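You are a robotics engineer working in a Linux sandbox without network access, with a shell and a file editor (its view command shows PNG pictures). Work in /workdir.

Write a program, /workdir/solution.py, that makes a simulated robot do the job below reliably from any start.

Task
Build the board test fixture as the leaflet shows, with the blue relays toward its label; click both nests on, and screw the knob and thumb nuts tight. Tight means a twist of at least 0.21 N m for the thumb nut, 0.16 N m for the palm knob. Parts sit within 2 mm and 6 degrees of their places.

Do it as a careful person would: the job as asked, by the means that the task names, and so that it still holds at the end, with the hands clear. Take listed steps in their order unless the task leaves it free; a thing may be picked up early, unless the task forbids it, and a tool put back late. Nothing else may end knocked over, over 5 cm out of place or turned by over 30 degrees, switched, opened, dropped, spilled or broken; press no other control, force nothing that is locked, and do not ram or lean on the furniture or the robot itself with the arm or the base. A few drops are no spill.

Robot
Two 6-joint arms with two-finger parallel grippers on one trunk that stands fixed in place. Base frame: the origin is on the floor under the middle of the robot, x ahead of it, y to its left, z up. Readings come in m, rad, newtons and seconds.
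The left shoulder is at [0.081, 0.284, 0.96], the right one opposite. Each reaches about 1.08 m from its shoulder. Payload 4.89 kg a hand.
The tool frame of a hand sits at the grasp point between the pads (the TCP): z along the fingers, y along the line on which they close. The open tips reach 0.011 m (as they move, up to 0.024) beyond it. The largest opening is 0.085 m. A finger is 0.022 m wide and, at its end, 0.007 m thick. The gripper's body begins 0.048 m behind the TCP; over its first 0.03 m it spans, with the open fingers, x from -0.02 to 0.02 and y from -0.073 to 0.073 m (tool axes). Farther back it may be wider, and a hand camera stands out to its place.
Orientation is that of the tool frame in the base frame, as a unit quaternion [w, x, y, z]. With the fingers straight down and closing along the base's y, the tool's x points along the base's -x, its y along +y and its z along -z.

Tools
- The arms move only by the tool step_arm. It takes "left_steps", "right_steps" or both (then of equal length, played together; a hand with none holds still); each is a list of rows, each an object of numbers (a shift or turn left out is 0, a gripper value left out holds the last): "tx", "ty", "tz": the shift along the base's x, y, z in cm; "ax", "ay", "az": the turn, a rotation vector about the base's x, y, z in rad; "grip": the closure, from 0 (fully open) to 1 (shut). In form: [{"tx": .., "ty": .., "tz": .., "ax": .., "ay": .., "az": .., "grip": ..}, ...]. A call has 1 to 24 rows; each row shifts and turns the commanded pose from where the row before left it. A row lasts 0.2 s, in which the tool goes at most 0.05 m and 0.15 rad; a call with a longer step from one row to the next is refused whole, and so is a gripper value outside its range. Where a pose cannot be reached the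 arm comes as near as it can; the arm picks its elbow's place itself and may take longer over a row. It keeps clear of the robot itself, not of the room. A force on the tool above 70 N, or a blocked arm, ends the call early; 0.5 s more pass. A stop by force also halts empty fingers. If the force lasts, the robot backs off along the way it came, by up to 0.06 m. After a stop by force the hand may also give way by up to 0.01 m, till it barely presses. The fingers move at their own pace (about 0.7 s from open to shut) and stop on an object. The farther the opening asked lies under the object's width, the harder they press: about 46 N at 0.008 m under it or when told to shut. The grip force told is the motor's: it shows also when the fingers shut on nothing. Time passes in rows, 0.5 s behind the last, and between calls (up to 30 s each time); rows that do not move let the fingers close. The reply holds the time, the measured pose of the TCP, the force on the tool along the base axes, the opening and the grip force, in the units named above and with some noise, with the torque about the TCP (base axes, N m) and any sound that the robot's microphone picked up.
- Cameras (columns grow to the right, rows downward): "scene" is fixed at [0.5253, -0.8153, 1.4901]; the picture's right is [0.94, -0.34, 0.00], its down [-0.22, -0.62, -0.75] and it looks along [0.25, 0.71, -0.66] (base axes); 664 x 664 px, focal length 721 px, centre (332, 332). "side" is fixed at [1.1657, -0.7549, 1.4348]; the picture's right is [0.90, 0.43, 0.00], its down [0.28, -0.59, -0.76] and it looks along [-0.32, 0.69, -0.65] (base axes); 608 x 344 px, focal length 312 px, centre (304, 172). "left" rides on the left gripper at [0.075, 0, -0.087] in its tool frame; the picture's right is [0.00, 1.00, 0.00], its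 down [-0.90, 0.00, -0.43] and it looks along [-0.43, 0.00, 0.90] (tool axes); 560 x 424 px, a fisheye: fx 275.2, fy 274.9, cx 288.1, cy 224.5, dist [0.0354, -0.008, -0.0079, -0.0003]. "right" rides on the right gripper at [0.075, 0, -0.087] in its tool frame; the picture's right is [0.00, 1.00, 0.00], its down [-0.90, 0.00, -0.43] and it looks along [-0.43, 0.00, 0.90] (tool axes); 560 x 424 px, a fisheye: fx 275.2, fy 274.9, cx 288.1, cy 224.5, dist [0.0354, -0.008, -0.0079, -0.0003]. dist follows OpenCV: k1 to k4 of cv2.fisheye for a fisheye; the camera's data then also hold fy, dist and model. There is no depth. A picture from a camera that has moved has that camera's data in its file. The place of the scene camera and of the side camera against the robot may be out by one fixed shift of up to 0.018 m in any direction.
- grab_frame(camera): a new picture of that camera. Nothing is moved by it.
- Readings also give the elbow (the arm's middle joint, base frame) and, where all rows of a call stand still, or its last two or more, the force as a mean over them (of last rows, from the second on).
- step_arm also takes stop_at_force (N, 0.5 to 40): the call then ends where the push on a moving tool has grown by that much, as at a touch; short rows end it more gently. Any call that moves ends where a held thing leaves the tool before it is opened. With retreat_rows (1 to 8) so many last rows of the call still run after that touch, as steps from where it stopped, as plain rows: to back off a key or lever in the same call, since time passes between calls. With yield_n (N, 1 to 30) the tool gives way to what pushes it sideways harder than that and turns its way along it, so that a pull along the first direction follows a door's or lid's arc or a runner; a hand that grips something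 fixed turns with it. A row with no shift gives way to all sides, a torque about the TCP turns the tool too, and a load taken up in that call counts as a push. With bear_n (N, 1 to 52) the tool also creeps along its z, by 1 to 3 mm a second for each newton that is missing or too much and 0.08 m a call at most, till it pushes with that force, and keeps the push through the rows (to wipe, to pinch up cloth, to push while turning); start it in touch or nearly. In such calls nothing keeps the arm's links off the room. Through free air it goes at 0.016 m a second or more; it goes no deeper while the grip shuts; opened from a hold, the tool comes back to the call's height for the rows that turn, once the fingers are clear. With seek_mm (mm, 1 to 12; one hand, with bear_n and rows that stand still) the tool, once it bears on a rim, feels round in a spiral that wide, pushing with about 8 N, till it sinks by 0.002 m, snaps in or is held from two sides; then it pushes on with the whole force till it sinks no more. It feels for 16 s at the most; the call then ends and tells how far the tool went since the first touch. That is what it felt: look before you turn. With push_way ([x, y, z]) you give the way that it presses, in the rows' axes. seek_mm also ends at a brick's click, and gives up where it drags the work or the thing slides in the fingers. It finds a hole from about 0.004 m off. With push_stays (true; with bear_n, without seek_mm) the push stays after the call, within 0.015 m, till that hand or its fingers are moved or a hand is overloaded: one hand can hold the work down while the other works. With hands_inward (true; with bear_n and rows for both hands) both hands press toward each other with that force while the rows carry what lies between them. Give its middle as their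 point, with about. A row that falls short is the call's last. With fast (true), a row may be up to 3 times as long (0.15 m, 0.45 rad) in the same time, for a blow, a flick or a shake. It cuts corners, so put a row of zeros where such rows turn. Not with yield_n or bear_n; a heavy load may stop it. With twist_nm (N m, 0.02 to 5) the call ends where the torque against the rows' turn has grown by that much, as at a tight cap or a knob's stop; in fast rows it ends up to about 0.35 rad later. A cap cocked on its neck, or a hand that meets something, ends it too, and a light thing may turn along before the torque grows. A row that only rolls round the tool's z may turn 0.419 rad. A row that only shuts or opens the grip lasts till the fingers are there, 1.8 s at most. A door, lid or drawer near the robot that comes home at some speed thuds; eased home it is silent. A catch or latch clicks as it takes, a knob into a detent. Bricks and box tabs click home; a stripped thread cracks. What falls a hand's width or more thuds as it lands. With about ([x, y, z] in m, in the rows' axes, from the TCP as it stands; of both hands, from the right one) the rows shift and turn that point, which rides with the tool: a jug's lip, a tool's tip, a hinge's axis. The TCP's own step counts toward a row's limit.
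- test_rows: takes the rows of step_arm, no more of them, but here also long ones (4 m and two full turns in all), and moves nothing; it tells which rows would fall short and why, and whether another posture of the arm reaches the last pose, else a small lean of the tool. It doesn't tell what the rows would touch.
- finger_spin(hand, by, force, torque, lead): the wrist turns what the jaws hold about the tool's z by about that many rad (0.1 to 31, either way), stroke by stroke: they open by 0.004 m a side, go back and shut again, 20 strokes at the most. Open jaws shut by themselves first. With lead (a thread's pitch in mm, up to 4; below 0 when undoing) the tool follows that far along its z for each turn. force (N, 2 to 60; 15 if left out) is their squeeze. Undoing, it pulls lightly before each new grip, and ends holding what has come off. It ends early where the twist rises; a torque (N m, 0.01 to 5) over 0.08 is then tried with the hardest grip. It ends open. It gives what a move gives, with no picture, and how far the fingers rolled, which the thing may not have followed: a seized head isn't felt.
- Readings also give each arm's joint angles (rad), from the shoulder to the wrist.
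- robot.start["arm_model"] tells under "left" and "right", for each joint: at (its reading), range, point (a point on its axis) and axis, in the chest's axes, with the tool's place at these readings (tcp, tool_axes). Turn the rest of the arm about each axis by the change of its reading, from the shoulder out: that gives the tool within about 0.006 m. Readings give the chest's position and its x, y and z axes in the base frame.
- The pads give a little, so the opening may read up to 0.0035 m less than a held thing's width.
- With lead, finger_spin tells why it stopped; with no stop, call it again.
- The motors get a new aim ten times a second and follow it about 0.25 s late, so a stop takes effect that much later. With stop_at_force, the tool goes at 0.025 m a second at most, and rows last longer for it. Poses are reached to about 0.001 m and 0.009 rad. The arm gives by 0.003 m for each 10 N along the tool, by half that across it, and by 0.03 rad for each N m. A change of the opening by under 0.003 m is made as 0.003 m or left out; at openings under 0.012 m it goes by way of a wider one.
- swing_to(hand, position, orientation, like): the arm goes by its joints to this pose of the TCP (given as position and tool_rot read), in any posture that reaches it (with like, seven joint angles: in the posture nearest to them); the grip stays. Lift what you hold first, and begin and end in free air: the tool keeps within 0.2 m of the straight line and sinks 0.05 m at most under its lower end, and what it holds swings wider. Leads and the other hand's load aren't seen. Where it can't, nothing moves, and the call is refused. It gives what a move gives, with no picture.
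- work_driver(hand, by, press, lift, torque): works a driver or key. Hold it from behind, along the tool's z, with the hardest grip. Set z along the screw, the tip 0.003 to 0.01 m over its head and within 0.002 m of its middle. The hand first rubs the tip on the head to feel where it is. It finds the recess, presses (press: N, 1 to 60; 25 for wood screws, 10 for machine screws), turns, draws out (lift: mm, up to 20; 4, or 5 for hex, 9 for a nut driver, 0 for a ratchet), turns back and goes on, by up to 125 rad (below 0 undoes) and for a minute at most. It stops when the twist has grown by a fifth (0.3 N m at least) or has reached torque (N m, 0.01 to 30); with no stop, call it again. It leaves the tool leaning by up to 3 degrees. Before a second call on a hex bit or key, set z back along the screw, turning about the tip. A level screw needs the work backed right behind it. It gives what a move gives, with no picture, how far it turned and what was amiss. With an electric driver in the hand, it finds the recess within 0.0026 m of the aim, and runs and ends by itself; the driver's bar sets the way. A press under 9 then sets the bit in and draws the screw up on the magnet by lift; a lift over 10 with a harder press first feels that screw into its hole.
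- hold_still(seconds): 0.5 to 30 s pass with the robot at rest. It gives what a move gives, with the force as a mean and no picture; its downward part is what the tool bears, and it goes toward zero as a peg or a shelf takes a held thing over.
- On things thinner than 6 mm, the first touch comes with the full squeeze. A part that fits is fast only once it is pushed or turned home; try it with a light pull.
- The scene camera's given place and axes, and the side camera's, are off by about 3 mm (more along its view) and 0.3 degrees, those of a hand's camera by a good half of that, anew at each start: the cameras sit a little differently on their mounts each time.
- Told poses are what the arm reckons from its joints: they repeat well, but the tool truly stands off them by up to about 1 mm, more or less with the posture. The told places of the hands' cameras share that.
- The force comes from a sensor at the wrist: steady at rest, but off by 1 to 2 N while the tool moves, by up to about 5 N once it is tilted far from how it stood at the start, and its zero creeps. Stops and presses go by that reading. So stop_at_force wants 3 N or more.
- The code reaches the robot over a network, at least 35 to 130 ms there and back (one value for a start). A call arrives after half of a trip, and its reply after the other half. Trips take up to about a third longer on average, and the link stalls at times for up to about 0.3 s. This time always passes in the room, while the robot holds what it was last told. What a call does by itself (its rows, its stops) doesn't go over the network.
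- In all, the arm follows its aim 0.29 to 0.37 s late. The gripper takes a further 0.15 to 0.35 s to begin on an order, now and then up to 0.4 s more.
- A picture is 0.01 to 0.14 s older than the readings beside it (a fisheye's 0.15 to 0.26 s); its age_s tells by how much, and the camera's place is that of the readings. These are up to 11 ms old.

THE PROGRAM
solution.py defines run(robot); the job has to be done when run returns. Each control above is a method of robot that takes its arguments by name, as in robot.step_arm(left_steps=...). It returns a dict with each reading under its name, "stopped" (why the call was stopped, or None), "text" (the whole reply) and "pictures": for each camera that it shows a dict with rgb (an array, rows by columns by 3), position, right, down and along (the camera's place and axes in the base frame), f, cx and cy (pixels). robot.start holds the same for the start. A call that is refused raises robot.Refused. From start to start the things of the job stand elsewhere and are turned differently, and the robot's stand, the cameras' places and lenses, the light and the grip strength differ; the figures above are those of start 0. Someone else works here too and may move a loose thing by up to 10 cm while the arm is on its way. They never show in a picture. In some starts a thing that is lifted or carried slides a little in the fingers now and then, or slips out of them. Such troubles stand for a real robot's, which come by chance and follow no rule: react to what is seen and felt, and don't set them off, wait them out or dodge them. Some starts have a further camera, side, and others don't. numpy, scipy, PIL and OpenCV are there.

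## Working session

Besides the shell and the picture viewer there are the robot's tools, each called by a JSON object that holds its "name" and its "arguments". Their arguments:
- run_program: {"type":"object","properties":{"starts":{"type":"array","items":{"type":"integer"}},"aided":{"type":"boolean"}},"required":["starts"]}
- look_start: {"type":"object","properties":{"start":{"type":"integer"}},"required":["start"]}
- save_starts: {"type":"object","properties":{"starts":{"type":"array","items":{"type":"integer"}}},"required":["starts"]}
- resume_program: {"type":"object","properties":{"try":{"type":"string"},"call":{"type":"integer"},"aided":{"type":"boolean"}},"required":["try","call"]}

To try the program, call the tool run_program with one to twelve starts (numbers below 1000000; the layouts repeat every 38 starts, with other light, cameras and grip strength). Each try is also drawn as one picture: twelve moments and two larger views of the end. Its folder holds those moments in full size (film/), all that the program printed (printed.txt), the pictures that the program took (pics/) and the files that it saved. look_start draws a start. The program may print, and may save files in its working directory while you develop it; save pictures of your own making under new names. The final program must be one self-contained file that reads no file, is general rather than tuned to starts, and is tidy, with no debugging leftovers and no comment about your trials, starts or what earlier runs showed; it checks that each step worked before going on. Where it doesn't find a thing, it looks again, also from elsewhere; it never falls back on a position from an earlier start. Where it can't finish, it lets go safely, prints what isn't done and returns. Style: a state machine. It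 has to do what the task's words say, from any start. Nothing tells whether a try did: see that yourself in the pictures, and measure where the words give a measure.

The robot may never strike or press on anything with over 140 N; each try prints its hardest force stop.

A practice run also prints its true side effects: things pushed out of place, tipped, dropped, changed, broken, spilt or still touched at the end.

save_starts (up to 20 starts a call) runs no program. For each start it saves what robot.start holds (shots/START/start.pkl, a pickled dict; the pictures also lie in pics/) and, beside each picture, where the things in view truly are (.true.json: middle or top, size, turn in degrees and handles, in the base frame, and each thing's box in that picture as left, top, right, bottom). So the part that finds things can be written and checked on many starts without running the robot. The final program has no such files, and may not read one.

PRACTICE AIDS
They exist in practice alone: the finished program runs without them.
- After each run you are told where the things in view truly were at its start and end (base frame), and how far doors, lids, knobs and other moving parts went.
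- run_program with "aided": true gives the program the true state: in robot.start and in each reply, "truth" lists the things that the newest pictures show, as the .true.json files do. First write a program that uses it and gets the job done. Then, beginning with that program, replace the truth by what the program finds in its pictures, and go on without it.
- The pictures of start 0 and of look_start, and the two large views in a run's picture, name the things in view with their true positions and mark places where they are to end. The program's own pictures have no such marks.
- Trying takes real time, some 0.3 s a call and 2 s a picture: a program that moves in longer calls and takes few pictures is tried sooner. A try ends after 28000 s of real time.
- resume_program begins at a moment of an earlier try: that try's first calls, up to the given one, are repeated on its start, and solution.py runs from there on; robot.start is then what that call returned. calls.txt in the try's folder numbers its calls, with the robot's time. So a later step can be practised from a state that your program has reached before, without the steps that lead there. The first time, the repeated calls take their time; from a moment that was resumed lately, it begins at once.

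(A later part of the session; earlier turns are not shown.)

{"name": "run_program", "arguments": {"starts": [77,78,96,111], "aided": true}}

```text
start 77: the program ran to its end; ended at 1487 s after 712 calls; force stops 0; side effects: none; picture: runs/022_start77/film.png
truly, at the start (base frame, m): fixture base middle [0.657, -0.067, 0.791], turned 33.0 degrees; relay board middle [0.839, -0.039, 0.748], turned 51.0 degrees; brass pillar middle [0.647, 0.282, 0.768], turned 38.0 degrees; brass pillar middle [0.645, 0.342, 0.746], turned -87.0 degrees; brass pillar middle [0.906, 0.173, 0.76], turned 152.0 degrees; brass pillar middle [0.699, 0.328, 0.76], turned 15.0 degrees; probe plate middle [0.909, -0.282, 0.764], turned -90.0 degrees; press plate middle [0.819, -0.282, 0.769], turned -90.0 degrees; probe block middle [0.579, 0.402, 0.749], turned -114.0 degrees; spring sleeve middle [0.936, 0.313, 0.755], turned -6.0 degrees; presser pin middle [0.95, 0.263, 0.756], turned 31.0 degrees; probe block middle [0.71, 0.079, 0.749], turned -95.0 degrees; spring sleeve middle [0.92, 0.11, 0.755], turned -115.0 degrees; presser pin middle [0.611, 0.1, 0.756], turned -146.0 degrees; board nest middle [0.635, 0.296, 0.745], turned -116.0 degrees; thumb nut middle [0.697, -0.399, 0.747], turned 84.0 degrees
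truly, at the end (base frame, m): fixture base middle [0.657, -0.067, 0.791], turned 33.0 degrees; relay board middle [0.657, -0.067, 0.768], turned 33.0 degrees; brass pillar middle [0.624, -0.111, 0.77], turned 49.0 degrees; brass pillar middle [0.603, -0.079, 0.77], turned -117.0 degrees; brass pillar middle [0.711, -0.055, 0.77], turned 79.0 degrees; probe plate middle [0.657, -0.067, 0.787], turned -147.0 degrees; press plate middle [0.657, -0.067, 0.83], turned -147.0 degrees; probe block middle [0.679, -0.054, 0.79], turned -147.0 degrees; spring sleeve middle [0.595, -0.107, 0.806], turned -33.0 degrees; presser pin middle [0.636, -0.081, 0.823], turned -177.0 degrees; probe block middle [0.635, -0.082, 0.79], turned -147.0 degrees; spring sleeve middle [0.72, -0.027, 0.806], turned -126.0 degrees; presser pin middle [0.69, -0.046, 0.835], turned -128.0 degrees; board nest middle [0.635, -0.081, 0.797], turned -147.0 degrees; thumb nut middle [0.697, -0.399, 0.747], turned 84.0 degrees; board nest middle [0.679, -0.053, 0.797], turned -147.0 degrees
carry: the presser pin slipped out
carry: the presser pin slipped out
search: nothing found
search: nothing found
Not done: presser pin, palm knob, thumb nut, thumb nut, tightening the nuts

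start 78: the program ran to its end; ended at 1166 s after 618 calls; force stops 0; side effects: none; picture: runs/022_start78/film.png
truly, at the start (base frame, m): fixture base middle [0.758, -0.072, 0.791], turned -109.0 degrees; relay board middle [0.548, -0.367, 0.753], turned -156.0 degrees; brass pillar middle [0.565, 0.285, 0.76], turned -174.0 degrees; brass pillar middle [0.624, 0.279, 0.751], turned -150.0 degrees; brass pillar middle [0.89, 0.136, 0.76], turned -60.0 degrees; brass pillar middle [0.839, 0.358, 0.76], turned 51.0 degrees; probe plate middle [0.784, -0.31, 0.764], turned -96.0 degrees; press plate middle [0.694, -0.3, 0.769], turned -96.0 degrees; probe block middle [0.873, -0.023, 0.749], turned -52.0 degrees; spring sleeve middle [0.557, 0.389, 0.755], turned 97.0 degrees; presser pin middle [0.87, 0.314, 0.756], turned -89.0 degrees; probe block middle [0.641, 0.165, 0.749], turned 144.0 degrees; spring sleeve middle [0.578, 0.085, 0.755], turned 152.0 degrees; presser pin middle [0.792, 0.084, 0.756], turned -179.0 degrees; board nest middle [0.625, 0.273, 0.745], turned -125.0 degrees; thumb nut middle [0.651, -0.457, 0.747], turned -36.0 degrees
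truly, at the end (base frame, m): fixture base middle [0.758, -0.072, 0.791], turned -109.0 degrees; relay board middle [0.758, -0.072, 0.768], turned -109.0 degrees; brass pillar middle [0.723, -0.115, 0.77], turned 116.0 degrees; brass pillar middle [0.765, -0.128, 0.763], turned 36.0 degrees; brass pillar middle [0.757, -0.017, 0.77], turned -34.0 degrees; brass pillar middle [0.793, -0.029, 0.77], turned 71.0 degrees; probe plate middle [0.758, -0.072, 0.787], turned -109.0 degrees; press plate middle [0.758, -0.072, 0.83], turned -109.0 degrees; probe block middle [0.749, -0.096, 0.79], turned 71.0 degrees; spring sleeve middle [0.782, -0.002, 0.806], turned 139.0 degrees; presser pin middle [0.749, -0.096, 0.823], turned -165.0 degrees; probe block middle [0.766, -0.047, 0.79], turned -109.0 degrees; spring sleeve middle [0.734, -0.142, 0.806], turned 123.0 degrees; presser pin middle [0.766, -0.047, 0.823], turned -137.0 degrees; board nest middle [0.766, -0.047, 0.797], turned 71.0 degrees; thumb nut middle [0.782, -0.002, 0.843], turned -162.0 degrees
insert: the relay board slipped out
grasp: the nest has moved
carry: the sleeve slipped out
carry: the presser pin slipped out
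carry: the thumb nut slipped out
Not done: tightening the nuts

start 96: the program ran to its end; ended at 1194 s after 612 calls; force stops 0; side effects: jig presser1 on the floor; picture: runs/022_start96/film.png
truly, at the start (base frame, m): fixture base middle [0.617, -0.394, 0.791], turned 61.0 degrees; relay board middle [0.419, -0.457, 0.76], turned 10.0 degrees; brass pillar middle [0.862, -0.054, 0.76], turned 13.0 degrees; brass pillar middle [0.833, -0.42, 0.76], turned -34.0 degrees; brass pillar middle [0.682, -0.133, 0.76], turned 112.0 degrees; brass pillar middle [0.61, -0.562, 0.76], turned -60.0 degrees; probe plate middle [0.553, -0.696, 0.764], turned -130.0 degrees; press plate middle [0.485, -0.638, 0.769], turned -130.0 degrees; probe block middle [0.883, -0.004, 0.749], turned -60.0 degrees; spring sleeve middle [0.719, -0.285, 0.755], turned 156.0 degrees; presser pin middle [0.991, -0.272, 0.756], turned 23.0 degrees; probe block middle [1.013, -0.404, 0.749], turned -40.0 degrees; spring sleeve middle [0.81, -0.07, 0.755], turned 114.0 degrees; presser pin middle [0.893, -0.418, 0.756], turned 109.0 degrees; board nest middle [0.759, -0.122, 0.745], turned 46.0 degrees; thumb nut middle [0.407, -0.473, 0.749], turned -102.0 degrees
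truly, at the end (base frame, m): fixture base middle [0.617, -0.394, 0.791], turned 61.0 degrees; relay board middle [0.617, -0.394, 0.768], turned 61.0 degrees; brass pillar middle [0.609, -0.449, 0.77], turned 18.0 degrees; brass pillar middle [0.576, -0.43, 0.77], turned -101.0 degrees; brass pillar middle [0.659, -0.358, 0.77], turned 48.0 degrees; brass pillar middle [0.626, -0.339, 0.77], turned -10.0 degrees; probe plate middle [0.617, -0.394, 0.787], turned 61.0 degrees; press plate middle [0.617, -0.394, 0.83], turned 61.0 degrees; probe block middle [0.605, -0.417, 0.79], turned -119.0 degrees; spring sleeve middle [0.582, -0.459, 0.806], turned 146.0 degrees; presser pin middle [0.605, -0.417, 0.823], turned -180.0 degrees; probe block middle [0.63, -0.371, 0.79], turned -119.0 degrees; spring sleeve middle [0.653, -0.329, 0.806], turned 103.0 degrees; presser pin middle [0.244, 0.137, 0.006], turned -171.0 degrees; board nest middle [0.605, -0.417, 0.797], turned 61.0 degrees; thumb nut middle [0.406, -0.475, 0.747], turned -103.0 degrees
carry: the presser pin slipped out
search: the left hand was held up
search: nothing found
search: the left hand was held up
search: nothing found
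Not done: presser pin, palm knob, thumb nut, thumb nut, tightening the nuts

start 111: the program ran to its end; ended at 1340 s after 702 calls; force stops 0; side effects: none; picture: runs/022_start111/film.png
truly, at the start (base frame, m): fixture base middle [0.857, 0.039, 0.791], turned 28.0 degrees; relay board middle [0.645, -0.17, 0.752], turned -43.0 degrees; brass pillar middle [0.873, 0.357, 0.76], turned -31.0 degrees; brass pillar middle [0.689, 0.213, 0.746], turned -175.0 degrees; brass pillar middle [0.829, 0.39, 0.76], turned -104.0 degrees; brass pillar middle [0.864, 0.412, 0.76], turned 42.0 degrees; probe plate middle [0.885, -0.165, 0.764], turned -65.0 degrees; press plate middle [0.804, -0.203, 0.769], turned -65.0 degrees; probe block middle [0.664, 0.047, 0.749], turned -148.0 degrees; spring sleeve middle [0.601, 0.233, 0.755], turned -91.0 degrees; presser pin middle [1.025, 0.262, 0.756], turned 45.0 degrees; probe block middle [0.659, 0.004, 0.749], turned 93.0 degrees; spring sleeve middle [0.603, 0.065, 0.755], turned 60.0 degrees; presser pin middle [0.758, 0.413, 0.756], turned 160.0 degrees; board nest middle [0.688, 0.171, 0.745], turned 86.0 degrees; thumb nut middle [0.783, -0.475, 0.747], turned 149.0 degrees
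truly, at the end (base frame, m): fixture base middle [0.857, 0.039, 0.791], turned 28.0 degrees; relay board middle [0.857, 0.038, 0.768], turned 28.0 degrees; brass pillar middle [0.802, 0.031, 0.77], turned -1.0 degrees; brass pillar middle [0.894, 0.08, 0.77], turned 88.0 degrees; brass pillar middle [0.912, 0.046, 0.77], turned 121.0 degrees; brass pillar middle [0.82, -0.003, 0.77], turned 120.0 degrees; probe plate middle [0.858, 0.039, 0.787], turned 28.0 degrees; press plate middle [0.857, 0.039, 0.83], turned 28.0 degrees; probe block middle [0.835, 0.026, 0.79], turned -152.0 degrees; spring sleeve middle [0.792, 0.003, 0.806], turned -104.0 degrees; presser pin middle [0.88, 0.051, 0.823], turned -154.0 degrees; probe block middle [0.881, 0.051, 0.79], turned -151.0 degrees; spring sleeve middle [0.922, 0.074, 0.806], turned 60.0 degrees; presser pin middle [0.834, 0.026, 0.823], turned 130.0 degrees; board nest middle [0.835, 0.026, 0.797], turned -152.0 degrees; thumb nut middle [0.792, 0.004, 0.843], turned 23.0 degrees
grasp: the nest has moved
carry: the presser pin slipped out
carry: the palm knob slipped out
carry: the thumb nut slipped out
Not done: tightening the nuts
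```

```bash
cd /workdir && ls runs/022_start77/pics | wc -l; N=44 python3 dev/lg.py 22
```

```text
442
== 111 layout 35
[28] survey > choose ([('pin', 0.53), ('pin', 0.62)], 22, array([ 1.01, -0.03])) 
[106] grasp pillar [689.2, 213.5, 745.3] up0.02 s0.82 l c9.6 lean52/39 g6/6 err(0,1,-1;89/90) 
[255] grasp nest [781.0, 517.3, 744.6] up1.00 s0.93 l c5.7 lean30/30 g6/6 ERR(-53,491,-52;0/0) 
[259] grasp SETBACK the nest has moved 
[260] audit > choose  
[265] choose nest [781.0, 517.3, 744.6] up1.00 s0.93  ERR(-53,491,-52;0/0) 
[269] grasp nest [740.4, 462.1, 744.5] up1.00 s0.91 l c1.9 lean5/5 g6/6 ERR(-94,436,-53;0/0) 
[279]   hold [-0.0, 0.0, -0.2, -0.1, -0.4, 0.2] 0.88 ERR(26,58,69;1/0)
[282]   hold [0.1, 0.1, -0.2, -0.0, -0.3, -0.0] 0.86 ERR(46,25,13;1/0)
[289]   sits True nest 1 0.86 empty [] ERR(45,25,-0;0/0)
[370] grasp presser pin [757.7, 413.1, 755.4] up1.00 s0.87 l c0.5 lean0/0 g6/6 err(-0,0,-1;0/0) 
[388]   SITS False presser pin 1 0.09 empty [0.0] err(-0,0,0;0/0)
[395]   SITS True presser pin 2 0.65 empty [0.26] err(-0,1,0;0/0)
[400] choose presser pin [1024.4, 261.9, 755.6] up1.00 s0.60  err(-1,-0,-0;0/0) 
[405] search > choose  [([1023.7, 262.2, 756.2], 0.65)]
[409] grasp presser pin [1024.7, 262.4, 756.4] up1.00 s0.71 l c3.3 lean16/16 g6/6 err(-0,0,0;0/0) 
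[418]   DROP presser pin [883.7, 78.6, 908.4]
[430] follow > choose  []
[457] search > choose  [([899.9, -233.8, 746.8], 0.55)]
[457] audit > choose  
[461] choose presser pin [899.9, -233.8, 746.8] up0.01 s0.55  ERR(23,-182,-9;89/180) 
[466] grasp presser pin [876.9, -50.6, 756.4] up-1.00 s0.63 r c31.4 lean52/40 g6/6 RELAY err(-0,1,0;180/180) 
[480] set_down > choose  
[486] grasp presser pin [668.8, -11.7, 745.6] up0.22 s0.89 r c7.9 lean52/26 g6/6 err(-0,1,-0;78/79) 
[509] grasp palm knob [605.8, -348.3, 756.4] up1.00 s0.95 r c0.9 lean10/10 g6/6  
[518]   DROP palm knob [785.7, -27.8, 904.1]
[525] follow > choose  []
[525] audit > choose  
[529] grasp palm knob [726.7, -110.6, 756.2] up-1.00 s0.86 r c32.1 lean52/40 g6/6 RELAY  
[543] set_down > choose  
[549] grasp palm knob [657.7, -29.8, 754.1] up0.02 s0.82 l c7.6 lean52/37 g6/6  
[586] grasp thumb nut [680.3, -458.9, 747.2] up1.00 s0.96 r c0.0 lean0/0 g6/6 ERR(-103,16,0;0/0) 
[595]   DROP thumb nut [804.2, -18.9, 888.4]
[602] follow > choose  [([814.1, -76.5, 748.2], 0.83)]
[602] audit > choose  
[606] grasp thumb nut [783.3, -474.4, 748.0] up1.00 s0.97 r c0.0 lean0/0 g6/6 err(0,1,1;0/0) 
[635]   sits True thumb nut 1 0.44 empty [0.03] ERR(0,-1,-6;0/0)
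[641] grasp thumb nut [814.5, -76.5, 748.0] up-1.00 s0.81 r c32.3 lean52/39 g6/6 RELAY ERR(22,-80,-95;179/0) 
...
[677]   hold [-0.1, -0.1, -0.0, 0.0, 0.4, -0.1] 0.74 ERR(131,69,14;1/0)
[695]   SITS False thumb nut 1 0.42 empty [] ERR(130,69,-6;0/0)
[701]   SITS True thumb nut 2 0.47 empty [] ERR(130,70,-7;0/0)
[702] withdraw > None   | /0) cpu135 t1258 real24 
== 77 layout 1
[56] grasp pillar [698.3, 327.2, 760.5] up1.00 s0.85 l c0.3 lean0/0 g6/6 err(-1,-1,0;0/0) 
[73]   SEEK 12 [-2.8, 0.7, 1.2, -0.2, -0.9, 0.1] None
[107] grasp pillar [644.4, 341.9, 747.3] up-0.02 s0.82 l c8.7 lean52/39 g6/6 err(-1,-0,1;91/90) 
[231] grasp nest [720.6, 446.2, 745.7] up1.00 s0.92 l c2.0 lean10/10 g6/6 ERR(86,150,1;0/0) 
[241]   hold [-0.3, -0.1, 0.3, -0.0, -0.5, 0.0] 0.92 ERR(23,-317,94;0/0)
[245]   hold [-0.1, 0.0, 0.2, -0.0, -0.2, -0.0] 0.92 ERR(44,-349,64;1/0)
[251]   sits True nest 1 0.85 empty [0.0] ERR(43,-349,52;0/0)
[358] grasp presser pin [949.0, 262.5, 755.7] up1.00 s0.84 l c0.6 lean0/0 g6/6 err(-1,-1,-0;0/0) 
[367]   DROP presser pin [750.5, 45.8, 892.1]
[378] follow > choose  [([611.6, 100.1, 756.4], 0.58)]
[378] audit > choose  
[382] grasp presser pin [766.9, 62.1, 745.7] up0.20 s0.91 l c15.9 lean16/12 g6/6 RELAY err(-0,-1,-0;78/79) 
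[397] set_down > choose  
[403] grasp presser pin [614.4, 37.8, 746.7] up0.24 s0.82 l c7.5 lean52/24 g6/6 err(-1,-0,1;76/79) 
[427] grasp presser pin [610.7, 99.8, 756.5] up1.00 s0.97 l c0.2 lean1/0 g6/6 err(-0,-0,1;1/0) 
[440]   DROP presser pin [679.2, -53.4, 904.9]
[451] follow > choose  []
[469] search > choose  [([681.6, -53.0, 824.8], 0.51)]
[474] choose presser pin [681.6, -53.0, 824.8] up1.00 s0.51  ERR(-8,-7,-10;0/79) 
[490] search > choose  [([689.5, -45.9, 835.0], 0.64)]
[495] choose presser pin [689.5, -45.9, 835.0] up0.19 s0.64  err(-0,0,-0;79/79) 
[531] search > choose  [([1013.2, 135.8, 774.2], 0.51)]
[531] audit > choose  
[536] choose presser pin [1013.2, 135.8, 774.2] up0.84 s0.51  ERR(323,182,-61;33/79) 
[594] search SETBACK nothing found 
[638] search > choose  [([985.0, -274.2, 772.6], 0.54)]
[638] audit > choose  
[643] choose presser pin [985.0, -274.2, 772.6] up0.84 s0.54  ERR(295,-228,-62;33/79) 
[710] search SETBACK nothing found 
[712] withdraw > None   | 79) cpu161 t1336 real24 
== 78 layout 2
[32] grasp relay board [547.5, -367.1, 752.8] up0.99 s0.80 r c0.5 lean7/0 g6/6 err(-1,-0,-0;7/7) 
[42]   hold [1.2, -0.3, 9.9, 0.3, 5.9, -0.8] 0.78 err(0,0,1;6/5)
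[48] insert SETBACK the relay board slipped out  5 (right hand): the held thing left the tool
[55] follow > choose  [([758.7, -72.5, 768.0], 0.89)]
[60] check relay board [757.2, -72.4, 768.0] up1.00 s0.90  err(-1,-0,0;0/0) 
[69] audit > choose  
[149] grasp pillar [623.2, 278.4, 752.1] up0.41 s0.81 l c8.5 lean22/44 g6/4 err(-1,-1,1;66/65) 
[163]   hold [2.6, -0.0, 3.7, -0.0, 7.4, 0.0] 0.95 ERR(1,-1,-1;7/1)
[166]   SEEK 12 [0.4, -0.6, 0.0, -0.3, -0.2, -1.9] None
[170]   SITS False pillar 1 0.25 empty [] ERR(-6,1,7;0/90)
[176]   SITS True pillar 2 0.42 empty [] ERR(-5,0,7;0/90)
[251] grasp nest [610.0, 379.2, 746.6] up1.00 s0.92 l c1.2 lean0/0 g6/6 ERR(-15,106,2;0/0) 
[261]   hold [-0.2, -0.0, 1.0, 0.0, -0.3, 0.0] 0.86 ERR(89,-357,121;0/0)
[264]   hold [-0.2, -0.0, 0.3, 0.0, -0.1, 0.0] 0.84 ERR(124,-369,64;0/0)
[272]   sits True nest 1 0.82 empty [0.0] ERR(124,-370,51;0/0)
[280] grasp nest [626.1, 272.7, 746.0] up1.00 s0.93 r c0.5 lean0/0 g6/6 err(1,-0,1;0/0) 
[284] grasp SETBACK the nest has moved 
[285] audit > choose  
[292] choose nest [626.1, 272.7, 746.0] up1.00 s0.93  ERR(-21,-51,1;0/0) 
[296] grasp nest [646.1, 323.0, 745.4] up1.00 s0.89 l c0.5 lean0/1 g6/6 err(-1,-1,0;0/0) 
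[306]   hold [-0.5, -0.1, 3.3, 0.0, 2.6, 0.1] 0.87 err(-1,-1,-1;3/3)
[349] grasp sleeve [577.5, 84.6, 755.1] up1.00 s0.99 r c0.0 lean0/0 g6/6 err(-0,-0,0;0/0) 
[359] carry SETBACK the sleeve slipped out  6 (right hand): the held thing left the tool
[365] follow > choose  [([637.6, -8.5, 754.7], 0.97)]
[365] audit > choose  
[418] grasp presser pin [792.4, 83.6, 756.4] up1.00 s0.87 r c0.2 lean0/0 g6/6 err(0,-0,0;0/0) 
[427]   DROP presser pin [787.0, 21.8, 908.4]
[434] follow > choose  [([788.4, 72.7, 755.6], 0.85)]
[434] audit > choose  
[526] grasp thumb nut [535.9, -460.2, 748.1] up1.00 s0.95 r c0.0 lean0/0 g6/6 ERR(-115,-3,1;0/0) 
[536]   hold [-0.6, -0.0, 0.3, 0.0, 0.5, -0.1] 0.88 ERR(88,291,122;0/0)
[539]   hold [-0.2, -0.0, 0.3, 0.0, 0.0, -0.1] 0.88 ERR(84,315,109;0/0)
[555]   sits True thumb nut 1 0.45 empty [0.03] ERR(83,316,90;0/0)
[562] grasp thumb nut [650.8, -457.3, 747.6] up1.00 s0.91 r c0.0 lean0/0 g6/6 err(-0,-0,1;0/0) 
[573]   DROP thumb nut [782.2, -2.4, 891.4]
[582] follow > choose  [([854.0, -78.2, 748.0], 0.82)]
[582] audit > choose  
[587] grasp thumb nut [854.4, -78.1, 748.1] up1.00 s0.82 r c0.0 lean0/0 g6/6 err(0,-0,1;0/0) 
[615]   sits True thumb nut 1 0.4 empty [] ERR(0,1,-6;0/0)
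[618] withdraw > None   | /0) cpu109 t1107 real21 
== 96 layout 20
[27] survey > choose ([('board', 0.59)], 20, array([ 0.77, -0.6 ])) 
[31] grasp relay board [418.5, -457.7, 760.2] up0.96 s0.63 r c0.9 lean13/5 g6/6 err(-0,-1,0;16/16) 
[130] grasp pillar [681.6, -133.8, 759.6] up1.00 s0.72 r c0.4 lean0/0 g6/6 err(-0,-1,-0;0/0) 
[143]   hold [-0.2, 0.4, 1.8, 0.3, 0.7, 0.1] 0.62 ERR(-0,-1,-3;1/0)
[179] grasp probe block [882.6, -4.7, 749.1] up1.00 s0.92 r c2.5 lean5/5 g6/3 err(-0,-1,0;0/0) 
[195]   SEEK 12 [-1.3, -0.7, 0.7, 1.7, -1.5, 0.7] None
[229] grasp nest [949.1, -139.0, 745.2] up1.00 s0.92 r c1.9 lean10/10 g6/6 ERR(190,-17,0;1/0) 
[239]   hold [-0.5, -0.0, 0.2, 0.1, -0.6, -0.0] 0.87 ERR(-164,-231,122;0/0)
[242]   hold [0.1, 0.1, -0.1, 0.1, 0.2, -0.0] 0.88 ERR(-129,-251,66;0/0)
[250]   sits True nest 1 0.81 empty [0.0] ERR(-130,-250,52;0/0)
[283] grasp sleeve [810.0, -70.9, 755.4] up1.00 s0.97 r c0.0 lean0/0 g6/6 err(0,-1,0;0/0) 
[307] choose sleeve [718.4, -285.7, 755.7] up1.00 s0.94  ERR(-46,-66,1;0/0) 
[335] grasp press plate [484.1, -637.7, 770.0] up1.00 s0.71 r c0.2 lean0/0 g6/6 err(-1,0,1;0/0) 
[346]   hold [0.2, -0.0, 5.1, 0.0, 0.5, 0.1] 0.91 err(0,-1,1;1/1)
[361] grasp presser pin [892.0, -418.6, 755.8] up1.00 s0.93 r c0.2 lean0/0 g6/6 err(-1,-1,-0;0/0) 
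[372]   DROP presser pin [629.3, -372.3, 905.4]
[383] follow > choose  [([631.0, -380.0, 821.0], 0.53)]
[383] audit > choose  
[387] grasp presser pin [990.3, -272.3, 756.0] up1.00 s0.89 r c1.8 lean10/10 g6/6 err(-1,-0,-0;1/0) 
[410] choose presser pin [631.0, -380.0, 821.0] up0.33 s0.53  ERR(26,37,-2;71/0) 
[492]   SHORT search row 15 (row 15: the arm would meet the other arm; short by 0.037 m and 0.035 rad)
[492] search SETBACK the left hand was held up 
[507] search SETBACK nothing found 
[555] search > choose  [([946.6, -475.9, 782.7], 0.53)]
[555] audit > choose  
[560] choose presser pin [946.6, -475.9, 782.7] up-0.08 s0.53  ERR(342,-59,-40;94/0) 
[595]   SHORT search row 15 (row 15: the arm would meet the other arm; short by 0.037 m and 0.035 rad)
[595] search SETBACK the left hand was held up 
[610] search SETBACK nothing found 
[612] withdraw > None   | /0) cpu168 t1068 real22 
```

```bash
cd /workdir; ls; wc -l src/*.py; cat src/a_geometry.py src/b1_hand.py src/b2_parts.py src/b3_kinds.py
```

```text
dev
pics
runs
shots
solution.py
src
src_021
start0
v
   234 src/a_geometry.py
    40 src/b1_hand.py
    39 src/b2_parts.py
   108 src/b3_kinds.py
   266 src/c_view.py
   334 src/d_world.py
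   141 src/e_arms.py
    90 src/f_space.py
   235 src/g_plan.py
   506 src/h_job.py
  1993 total
import itertools
from dataclasses import dataclass, replace
from functools import cached_property, lru_cache

import cv2
import numpy as np
from scipy.spatial.transform import Rotation

MM = 0.001
DEG = np.pi / 180
X, Y, Z = np.eye(3)
HANDS = ("left", "right")
BENCH = 0.74
UNTRACKED = "plain"


# ---------------------------------------------------------------- poses

def unit(v):
    return v / np.maximum(np.linalg.norm(v, axis=-1, keepdims=True), 1e-12)


def frame(rot=np.eye(3), at=(0, 0, 0)):
    pose = np.eye(4)
    pose[:3, :3], pose[:3, 3] = rot, at
    return pose


def shift(by):
    return frame(at=by)


def raised(pose, height):
    return shift(Z * height) @ pose


def turn(vector):
    return frame(cv2.Rodrigues(np.asarray(vector, float))[0])


def inverse(pose):
    return np.linalg.inv(pose)


def apply(pose, points):
    """Carries points by one pose or by a stack of poses."""
    moved = points @ np.swapaxes(pose[..., :3, :3], -1, -2)
    return moved + (pose[:3, 3] if pose.ndim == 2 else pose[..., None, :3, 3])


def nudged(pose, step):
    """Shifts a pose and turns it about its own origin, in the outer axes."""
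    return frame(turn(step[3:6])[:3, :3] @ pose[:3, :3], pose[:3, 3] + step[:3])


def gap(a, b):
    """The step that nudges pose a into pose b."""
    spin = Rotation.from_matrix(b[:3, :3] @ a[:3, :3].T).as_rotvec()
    return np.r_[b[:3, 3] - a[:3, 3], spin]


def aligned(pose, own_axis, direction):
    """Turns a pose the shortest way until one of its axes points along direction."""
    now = pose[:3, :3] @ own_axis
    about = np.cross(now, direction)
    angle = np.arctan2(np.linalg.norm(about), now @ direction)
    return nudged(pose, np.r_[0, 0, 0, unit(about) * angle])


def grid(*axes):
    return np.stack(np.meshgrid(*axes, indexing="ij"), -1).reshape(-1, len(axes))


def ramp(value, zero, one):
    return np.clip((value - zero) / (one - zero), 0, 1)


# ---------------------------------------------------------------- shapes

class Solid:
    """A convex body of one paint, given as a stack of rings of corners."""

    def __init__(self, rings, paint):
        self.rings, self.paint = np.asarray(rings, float) * MM, paint
        self.corners = self.rings.reshape(-1, 3)
        self.middle = (self.corners.min(0) + self.corners.max(0)) / 2
        self.radius = np.linalg.norm(self.corners - self.middle, axis=1).max()
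        around = np.roll(self.rings, -1, 1) - self.rings
        self.sides = unit(np.cross(around[:-1], np.diff(self.rings, axis=0)))
        self.up = unit(np.cross(around[0, 0], around[0, 1]))
        self.normals = np.vstack([self.sides.reshape(-1, 3), -self.up, self.up])
        self.levels = (self.corners @ self.normals.T).max(0)

    def edges(self):
        """Yields both ends of each edge and the normals of the faces that meet there."""
        count = self.rings.shape[1]
        faces = [[-self.up] * count, *self.sides, [self.up] * count]
        for k, ring in enumerate(self.rings):
            for i in range(count):
                yield ring[i], ring[(i + 1) % count], faces[k][i], faces[k + 1][i]
                if k:
                    yield self.rings[k - 1][i], ring[i], faces[k][i - 1], faces[k][i]

    @cached_property
    def patches(self):
        """Groups of points whose hulls make up the solid, each small enough to stay convex in a fisheye."""
        if self.radius < 0.1:
            return self.corners[None]
        slices = np.linspace(self.rings[:, [0, 3]], self.rings[:, [1, 2]], 9).reshape(9, -1, 3)
        return np.concatenate([slices[:-1], slices[1:]], 1)

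    def contains(self, points):
        return (points @ self.normals.T < self.levels).all(-1)

    def entry(self, origins, rays):
        """How far each ray goes until it enters; infinite where it misses."""
        slope = rays @ self.normals.T
        slope = np.where(np.abs(slope) < 1e-9, 1e-9, slope)
        run = (self.levels - origins @ self.normals.T) / slope
        enters = np.where(slope < 0, run, 0).max(-1)
        leaves = np.where(slope > 0, run, np.inf).min(-1)
        return np.where(enters < leaves, enters, np.inf)


def rectangle(length, width, z, at=(0, 0)):
    return [(at[0] + i * length / 2, at[1] + j * width / 2, z)
            for i, j in ((1, 1), (-1, 1), (-1, -1), (1, -1))]


def circle(diameter, z, at=(0, 0), sides=20):
    return [(at[0] + diameter / 2 * np.cos(a), at[1] + diameter / 2 * np.sin(a), z)
            for a in np.arange(sides) * 2 * np.pi / sides]


def box(paint, length, width, low, high, at=(0, 0)):
    return Solid([rectangle(length, width, z, at) for z in (low, high)], paint)


def hollow_box(paint, length, width, low, high, hole_length, hole_width):
    ends = [box(paint, (length - hole_length) / 2, hole_width, low, high, (side * (length + hole_length) / 4, 0))
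            for side in (1, -1)]
    return ends + [box(paint, length, (width - hole_width) / 2, low, high, (0, side * (width + hole_width) / 4))
                   for side in (1, -1)]


def lathe(paint, profile, at=(0, 0), sides=20):
    """A turned body from pairs of height and diameter."""
    return Solid([circle(diameter, z, at, sides) for z, diameter in profile], paint)


class Shape:
    """Solids, plus flat outlines (holes, labels) that face the way they wind."""

    def __init__(self, solids, marks=(), spacing=None, creases=True):
        self.solids, self.marks = solids, marks
        self.corners = np.vstack([solid.corners for solid in solids])
        self.middle = (self.corners.min(0) + self.corners.max(0)) / 2
        self.radius = np.linalg.norm(self.corners - self.middle, axis=1).max()
        spacing = spacing or self.radius / 22.2 + 0.5 * MM
        edges = [(*edge, solid.paint) for solid in solids if solid.paint != UNTRACKED
                 for edge in solid.edges()]
        for mark in marks:
            mark = np.asarray(mark) * MM
            facing = unit(np.cross(mark[1] - mark[0], mark[2] - mark[1]))
            edges += [(a, b, facing, facing, "mark") for a, b in zip(mark, np.roll(mark, -1, 0))]
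        samples = []
        for a, b, *rest in edges:
            count = int(np.linalg.norm(b - a) / spacing) + 1
            samples += [(a + (b - a) * (k + 0.5) / count, unit(b - a), *rest) for k in range(count)]
        columns = list(map(np.array, zip(*samples)))
        real = ~self._seams(*columns)
        self.points, self.along, self.face_a, self.face_b, self.paint = (column[real] for column in columns)
        self.marked = self.paint == "mark"
        self.sharp = creases & ((self.face_a * self.face_b).sum(1) < 0.6)

    def _seams(self, points, along, face_a, face_b, paint):
        """The edge points at which a solid goes on flush into another of its paint."""
        filled = 0
        for a, b in itertools.product((0.04 * MM, -0.04 * MM), repeat=2):
            beside = points + a * face_a + b * face_b
            filled += np.any([solid.contains(beside) & (paint == solid.paint) for solid in self.solids], 0)
        return (np.abs((face_a * face_b).sum(1)) < 0.1) & (filled % 2 == 0)


def joined(bodies):
    """One shape made of several (shape, pose)."""
    return Shape([Solid(apply(pose, solid.rings) / MM, solid.paint) for shape, pose in bodies for solid in shape.solids],
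                 [apply(pose, np.multiply(mark, MM)) / MM for shape, pose in bodies for mark in shape.marks])


@lru_cache(64)
def cloud(shape, spacing=4 * MM):
    """Points spread over the edges and faces of a shape."""
    points = []
    for solid in shape.solids:
        points += [np.linspace(a, b, int(np.linalg.norm(b - a) / spacing) + 2) for a, b, _, _ in solid.edges()]
        lattice = grid(*(np.arange(low, high, spacing) for low, high in zip(solid.corners.min(0), solid.corners.max(0))))
        outside = lattice @ solid.normals.T - solid.levels
        depth = outside.max(1, keepdims=True)
        points.append((lattice - depth * solid.normals[outside.argmax(1)])[np.abs(depth[:, 0] / spacing + 0.49) < 0.5])
    return np.unique(np.vstack(points).round(4), axis=0)


def distance_to(bodies, points):
    """Roughly how far points lie outside the bench and some (shape, pose); negative inside."""
    distance = points[:, 2] - BENCH
    for shape, pose in bodies:
        local = apply(inverse(pose), points)
        for solid in shape.solids if np.linalg.norm(local - shape.middle, axis=1).min() < shape.radius + 0.01 else ():
            distance = np.minimum(distance, (local @ solid.normals.T - solid.levels).max(1))
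    return distance


def first_hits(bodies, eye, rays):
    """For each ray: distance, paint and index of the first (shape, pose) that it meets."""
    depth = np.full(len(rays), np.inf)
    paint = np.full(len(rays), "", "U8")
    owner = np.full(len(rays), -1)
    for index, (shape, pose) in enumerate(bodies):
        origin, local = apply(inverse(pose), eye), rays @ pose[:3, :3]

        def passing(ball):
            offset = ball.middle - origin
            slack = offset @ offset - ball.radius ** 2
            return np.flatnonzero(local @ offset > (np.sqrt(slack) if slack > 0 else -1))

        for solid in shape.solids if len(passing(shape)) else ():
            near = passing(solid)
            if len(near):
                run = solid.entry(origin, local[near])
                closer = run < depth[near]
                near = near[closer]
                depth[near], paint[near], owner[near] = run[closer], solid.paint, index
    return depth, paint, owner


# ---------------------------------------------------------------- the gripper's shape

OPEN = 0.0852


def tip_length(width):
    """How far the finger tips reach beyond the TCP at an opening."""
    return np.sqrt(0.0575 ** 2 - (width / 2 - 0.0057) ** 2) - 0.0334


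def gripper_link(side, joints, half_width):
    """A flat piece of a finger, drawn round joints given as the tool's y, z and a radius."""
    corners = [(side * (y + r * np.cos(a)), z + r * np.sin(a))
               for y, z, r in joints for a in np.arange(8) * np.pi / 4]
    outline = cv2.convexHull(np.array(corners, np.float32))[:, 0]
    return Solid([[(x, y, z) for y, z in outline] for x in (-half_width, half_width)], UNTRACKED)


def hand_shape(width):
    return hand_shape_mm(round(width / MM, 1))


@lru_cache(64)
def hand_shape_mm(opening):
    half, tip = opening / 2, tip_length(opening * MM) / MM
    swing = np.arcsin((half - 5.7) / 57.5) - 0.57
    pivot, knuckle, heel = (13.2, -77.9, 6.5), (half + 7.5, tip - 44.5, 6.2), (half + 25.5, tip - 51, 5.2)
    crank = (30.6 + 31.8 * np.cos(swing), -84 - 31.8 * np.sin(swing), 6)
    solids = [Solid([rectangle(70, 84, -90), rectangle(40, 66, -57), rectangle(30, 46, -52)], UNTRACKED)]
    for side in (1, -1):
        pad = [rectangle(length, 6.6, tip - back, (0, side * (half + 3.4)))
               for back, length in ((37.4, 22), (3.4, 22), (0, 16))]
        solids += [Solid(pad, "black"),
                   gripper_link(side, [(half + 8.5, tip - 18, 3), (half + 9.5, tip - 44, 3)], 7.5),
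                   gripper_link(side, [knuckle, heel], 13.5),
                   gripper_link(side, [knuckle, pivot], 19.5),
                   gripper_link(side, [heel, crank], 13.5)]
    return Shape(solids, spacing=1.5 * MM, creases=False)


# ---------------------------------------------------------------- the parts' shapes, in mm

POSTS = ((74, 0), (-74, 0))
PEGS = ((31, 0), (-31, 0))
WINDOWS = ((26, 0), (-26, 0))
CORNERS = ((52, 19), (52, -19), (-52, 19), (-52, -19))

BASE = Shape([box("slate", 190, 100, 3, 17), box("white", 110, 11, 17, 17.2, (0, -41)),
              *(lathe("metal", [(17, 10), (84, 10), (85, 8.4)], at) for at in POSTS),
              *(lathe("metal", [(85, 7.4), (103, 7.4)], at) for at in POSTS),
              *(lathe("brass", [(17, 8), (20, 8)], at) for at in PEGS),
              *(lathe("brass", [(20, 4), (26, 3)], at, 8) for at in PEGS)],
             [circle(6.5, 17, at) for at in CORNERS])
BOARD = Shape([box("green", 76, 44, 0, 1.6), box("orange", 40, 9, 1.6, 12, (0, 15.5)),
               *(box("blue", 15, 19.4, 1.6, 16.6, (x, -9)) for x in (10, -10))],
              [circle(4.6, 1.6, at) for at in PEGS])
PILLAR = Shape([lathe("brass", [(7, 13.86), (33, 13.86)], sides=6),
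                lathe("brass", [(0, 3.8), (2, 6), (7, 6)], sides=12),
                lathe("brass", [(33, 6), (38, 6), (40, 3.8)], sides=12)])
PROBE_PLATE = Shape([box("orange", 170, 58, 0, 8)],
                    [*(circle(10.6, 8, at) for at in POSTS), *(circle(6.7, 8, at) for at in CORNERS),
                     *(rectangle(14.4, 20.4, 8, at) for at in WINDOWS)])
BLOCK = Shape([box("beige", 20, 28, 10, 17), box("beige", 14, 20, 0, 10)])
NEST = Shape(hollow_box("blue", 40, 54, 0, 8, 20.7, 28.8) + hollow_box("blue", 40, 54, 8, 10.7, 25.7, 45.7))
SLEEVE = Shape([lathe("red", [(0, 20), (30, 20)])], [circle(10.6, 30)])
PRESS_PLATE = Shape([box("metal", 170, 40, 0, 8), lathe("metal", [(8, 6), (19, 6)])],
                    [*(circle(10.6, 8, at) for at in POSTS), *(circle(7.4, 8, at) for at in WINDOWS)])
PIN = Shape([lathe("white", [(22, 14), (31.1, 14), (32, 12.2)]), lathe("white", [(0, 4), (5, 7), (22, 7)], sides=12)])
KNOB = Shape([lathe("green", [(19, 30), (28.4, 30), (31.4, 22), (32.4, 10)], sides=12),
              lathe("green", [(0, 15), (19, 15)])])
NUT = Shape([lathe("black", [(4.5, 28), (14.6, 28)], sides=12), lathe("black", [(0, 16), (4.5, 16)])],
            [circle(8.4, 14.6)])

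RACK = Shape([box("cream", 200, 100, 0, 19)])
TRAY = Shape([box("cream", 150, 252, 0, 5.5, (0, -94)), box("cream", 48, 24, 5.5, 16, (0, -181.5)),
              *(box("cream", 10, 154, 5.5, 20, (x, -45)) for x in (42, -42))])
LEAFLET = Shape([Solid([rectangle(420, 180, 0, (0, 90)), rectangle(420, 6, 258, (0, 152))], "print")])


# ---------------------------------------------------------------- what is known of each kind of thing

ROUND = 24


class Grip:
    """Two opposite faces of a part, and how far below their middle the finger tips go; given in mm."""

    def __init__(self, middle, axis, width, breadth, height, depth):
        self.middle, self.axis, self.width, self.depth = np.multiply(middle, MM), axis, width * MM, depth * MM
        steps = np.linspace(-0.5, 0.5, 9) * MM
        up = Y if axis is Z else Z
        self.face = self.middle + grid(steps * breadth, steps * height) @ [np.cross(axis, up), up]


@dataclass(eq=False)
class Kind:
    """A kind of thing and its seats in the base's axes, in mm.

    Counted up from its seat, a part meets it at lead_in, stands at rest until it is pushed or
    turned home, and may be let go at drop to slide the remaining way.
    """
    name: str
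    shape: Shape
    paints: tuple
    symmetry: int
    places: tuple = ((0, 0),)
    level: float = 0
    lead_in: float = 0
    rest: float = 0
    drop: float = 0
    grips: tuple = ()
    reversible: bool = False
    clicks: bool = False
    twist: float = 0

    def seats(self):
        return [shift(np.array([*place, self.level]) * MM) for place in self.places]

    def spins(self):
        return [turn(Z * 2 * np.pi * k / self.symmetry) for k in range(self.symmetry)]

    def ends(self, pose):
        """A pose and, if either end may be up, the same with the ends swapped."""
        swapped = pose @ shift(self.shape.middle) @ turn(Y * np.pi) @ shift(-self.shape.middle)
        return [end for end in (pose, swapped) if end[2, 2] > -0.3] if self.reversible else [pose]

    def seated(self, seat, pose):
        """Whether a pose is on a seat, or as near to it as such a part stands before it is driven home."""
        spin = 8 if self.symmetry != ROUND else 181
        return (np.abs(gap(seat, pose)) < np.r_[np.array([2, 2, 2 + 1.5 * self.rest]) * MM, np.array([6, 6, spin]) * DEG]).all()

    @property
    def long(self):
        return bool(self.grips) and self.shape.radius > 0.06

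    def attitudes(self):
        """The ways in which such a thing may lie, upright ones first."""
        if not self.grips:
            tips = [0 * X]
        elif self.long:
            tips = [0 * X, 30 * X, 60 * X, 85 * X, 25 * Y]
        elif self.symmetry == ROUND:
            tips = [Y * angle for angle in (0, 25, 60, 90, 110, 180)[:4 if self.reversible else 6]]
        else:
            tips = [angle * axis for angle in (35, 80, 140) for axis in (X, Y, -X, -Y)[:4 // self.symmetry]]
            tips = [0 * X, 180 * X, *tips]
        return [turn(Z * yaw * DEG) @ turn(tip * DEG) for tip in tips
                for yaw in range(0, 360 if tip.sum() % 180 else 360 // self.symmetry, 15)]


def plate_grips(width):
    return (*(Grip((x, 0, 4), Y, width, 16, 8, 8) for x in (0, 20, -20, 42, -42)),
            *(Grip((x, width / 2 - 5, 4), Z, 8, 16, 10, 9) for x in (0, 42, -42)))


FIXTURE = Kind("base", BASE, ("slate", "white"), 1)
PARTS_RACK = Kind("rack", RACK, ("cream",), 2)
PLATE_TRAY = Kind("tray", TRAY, ("cream",), 1)
STEPS = (
    Kind("relay board", BOARD, ("green", "blue", "orange"), 1, level=20, lead_in=7,
         grips=(Grip((0, -8, 11), X, 35, 14, 11, 6.5), Grip((0, 0.65, 8), Y, 38.7, 16, 7, 4),
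                Grip((0, 0, 0.8), X, 76, 16, 1.6, 4))),
    Kind("pillar", PILLAR, ("brass",), ROUND, CORNERS, level=10, lead_in=7, reversible=True,
         grips=(Grip((0, 0, 26), Y, 13, 2, 14, 7.5), Grip((0, 0, 20), Z, 40, 4, 4, 9))),
    Kind("probe plate", PROBE_PLATE, ("orange",), 2, level=43, lead_in=60,
         grips=plate_grips(58)),
    Kind("probe block", BLOCK, ("beige",), 2, WINDOWS, level=41, lead_in=10, drop=3,
         grips=(Grip((0, 0, 14.5), X, 20, 12, 5, 3.5), Grip((0, 0, 14.5), Y, 28, 12, 5, 3.5),
                Grip((0, 0, 8.5), Z, 17, 12, 16, 9))),
    Kind("nest", NEST, ("blue",), 2, WINDOWS, level=51.3, lead_in=8, rest=1.8, clicks=True,
         grips=(Grip((0, 0, 6.5), Y, 54, 14, 8, 4.5), Grip((0, 0, 6.5), X, 40, 14, 8, 4.5),
                Grip((15, 0, 5.35), Z, 10.7, 8, 14, 9), Grip((0, 22, 5.35), Z, 10.7, 14, 8, 9))),
    Kind("sleeve", SLEEVE, ("red",), ROUND, POSTS, level=51, lead_in=52, drop=10, reversible=True,
         grips=(Grip((0, 0, 22), Y, 20, 2, 14, 8), Grip((0, 0, 15), Z, 30, 16, 16, 9))),
    Kind("press plate", PRESS_PLATE, ("metal",), 2, level=81, lead_in=22,
         grips=plate_grips(40)),
    Kind("presser pin", PIN, ("white",), ROUND, WINDOWS, level=67, lead_in=22, drop=10,
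         grips=(Grip((0, 0, 27.5), Y, 14, 2, 7, 4.5), Grip((0, 0, 16), Z, 32, 4, 4, 9))),
    Kind("palm knob", KNOB, ("green",), ROUND, level=89, lead_in=11, rest=6.5, twist=0.16,
         grips=(Grip((0, 0, 24), Y, 29.5, 4, 9, 7), Grip((0, 0, 16.2), Z, 32.4, 10, 10, 9))),
    Kind("thumb nut", NUT, ("black",), ROUND, POSTS, level=89, lead_in=14, rest=7.3, twist=0.21,
         grips=(Grip((0, 0, 10), Y, 27.5, 4, 9, 7), Grip((0, 0, 7.3), Z, 14.6, 14, 14, 9))),
)
KINDS = {kind.shape: kind for kind in (FIXTURE, PARTS_RACK, PLATE_TRAY, *STEPS)}
PLAINEST_FIRST = (PROBE_PLATE, PRESS_PLATE, RACK, TRAY, BOARD, NEST, KNOB, SLEEVE, BLOCK, PILLAR, NUT, PIN)
```

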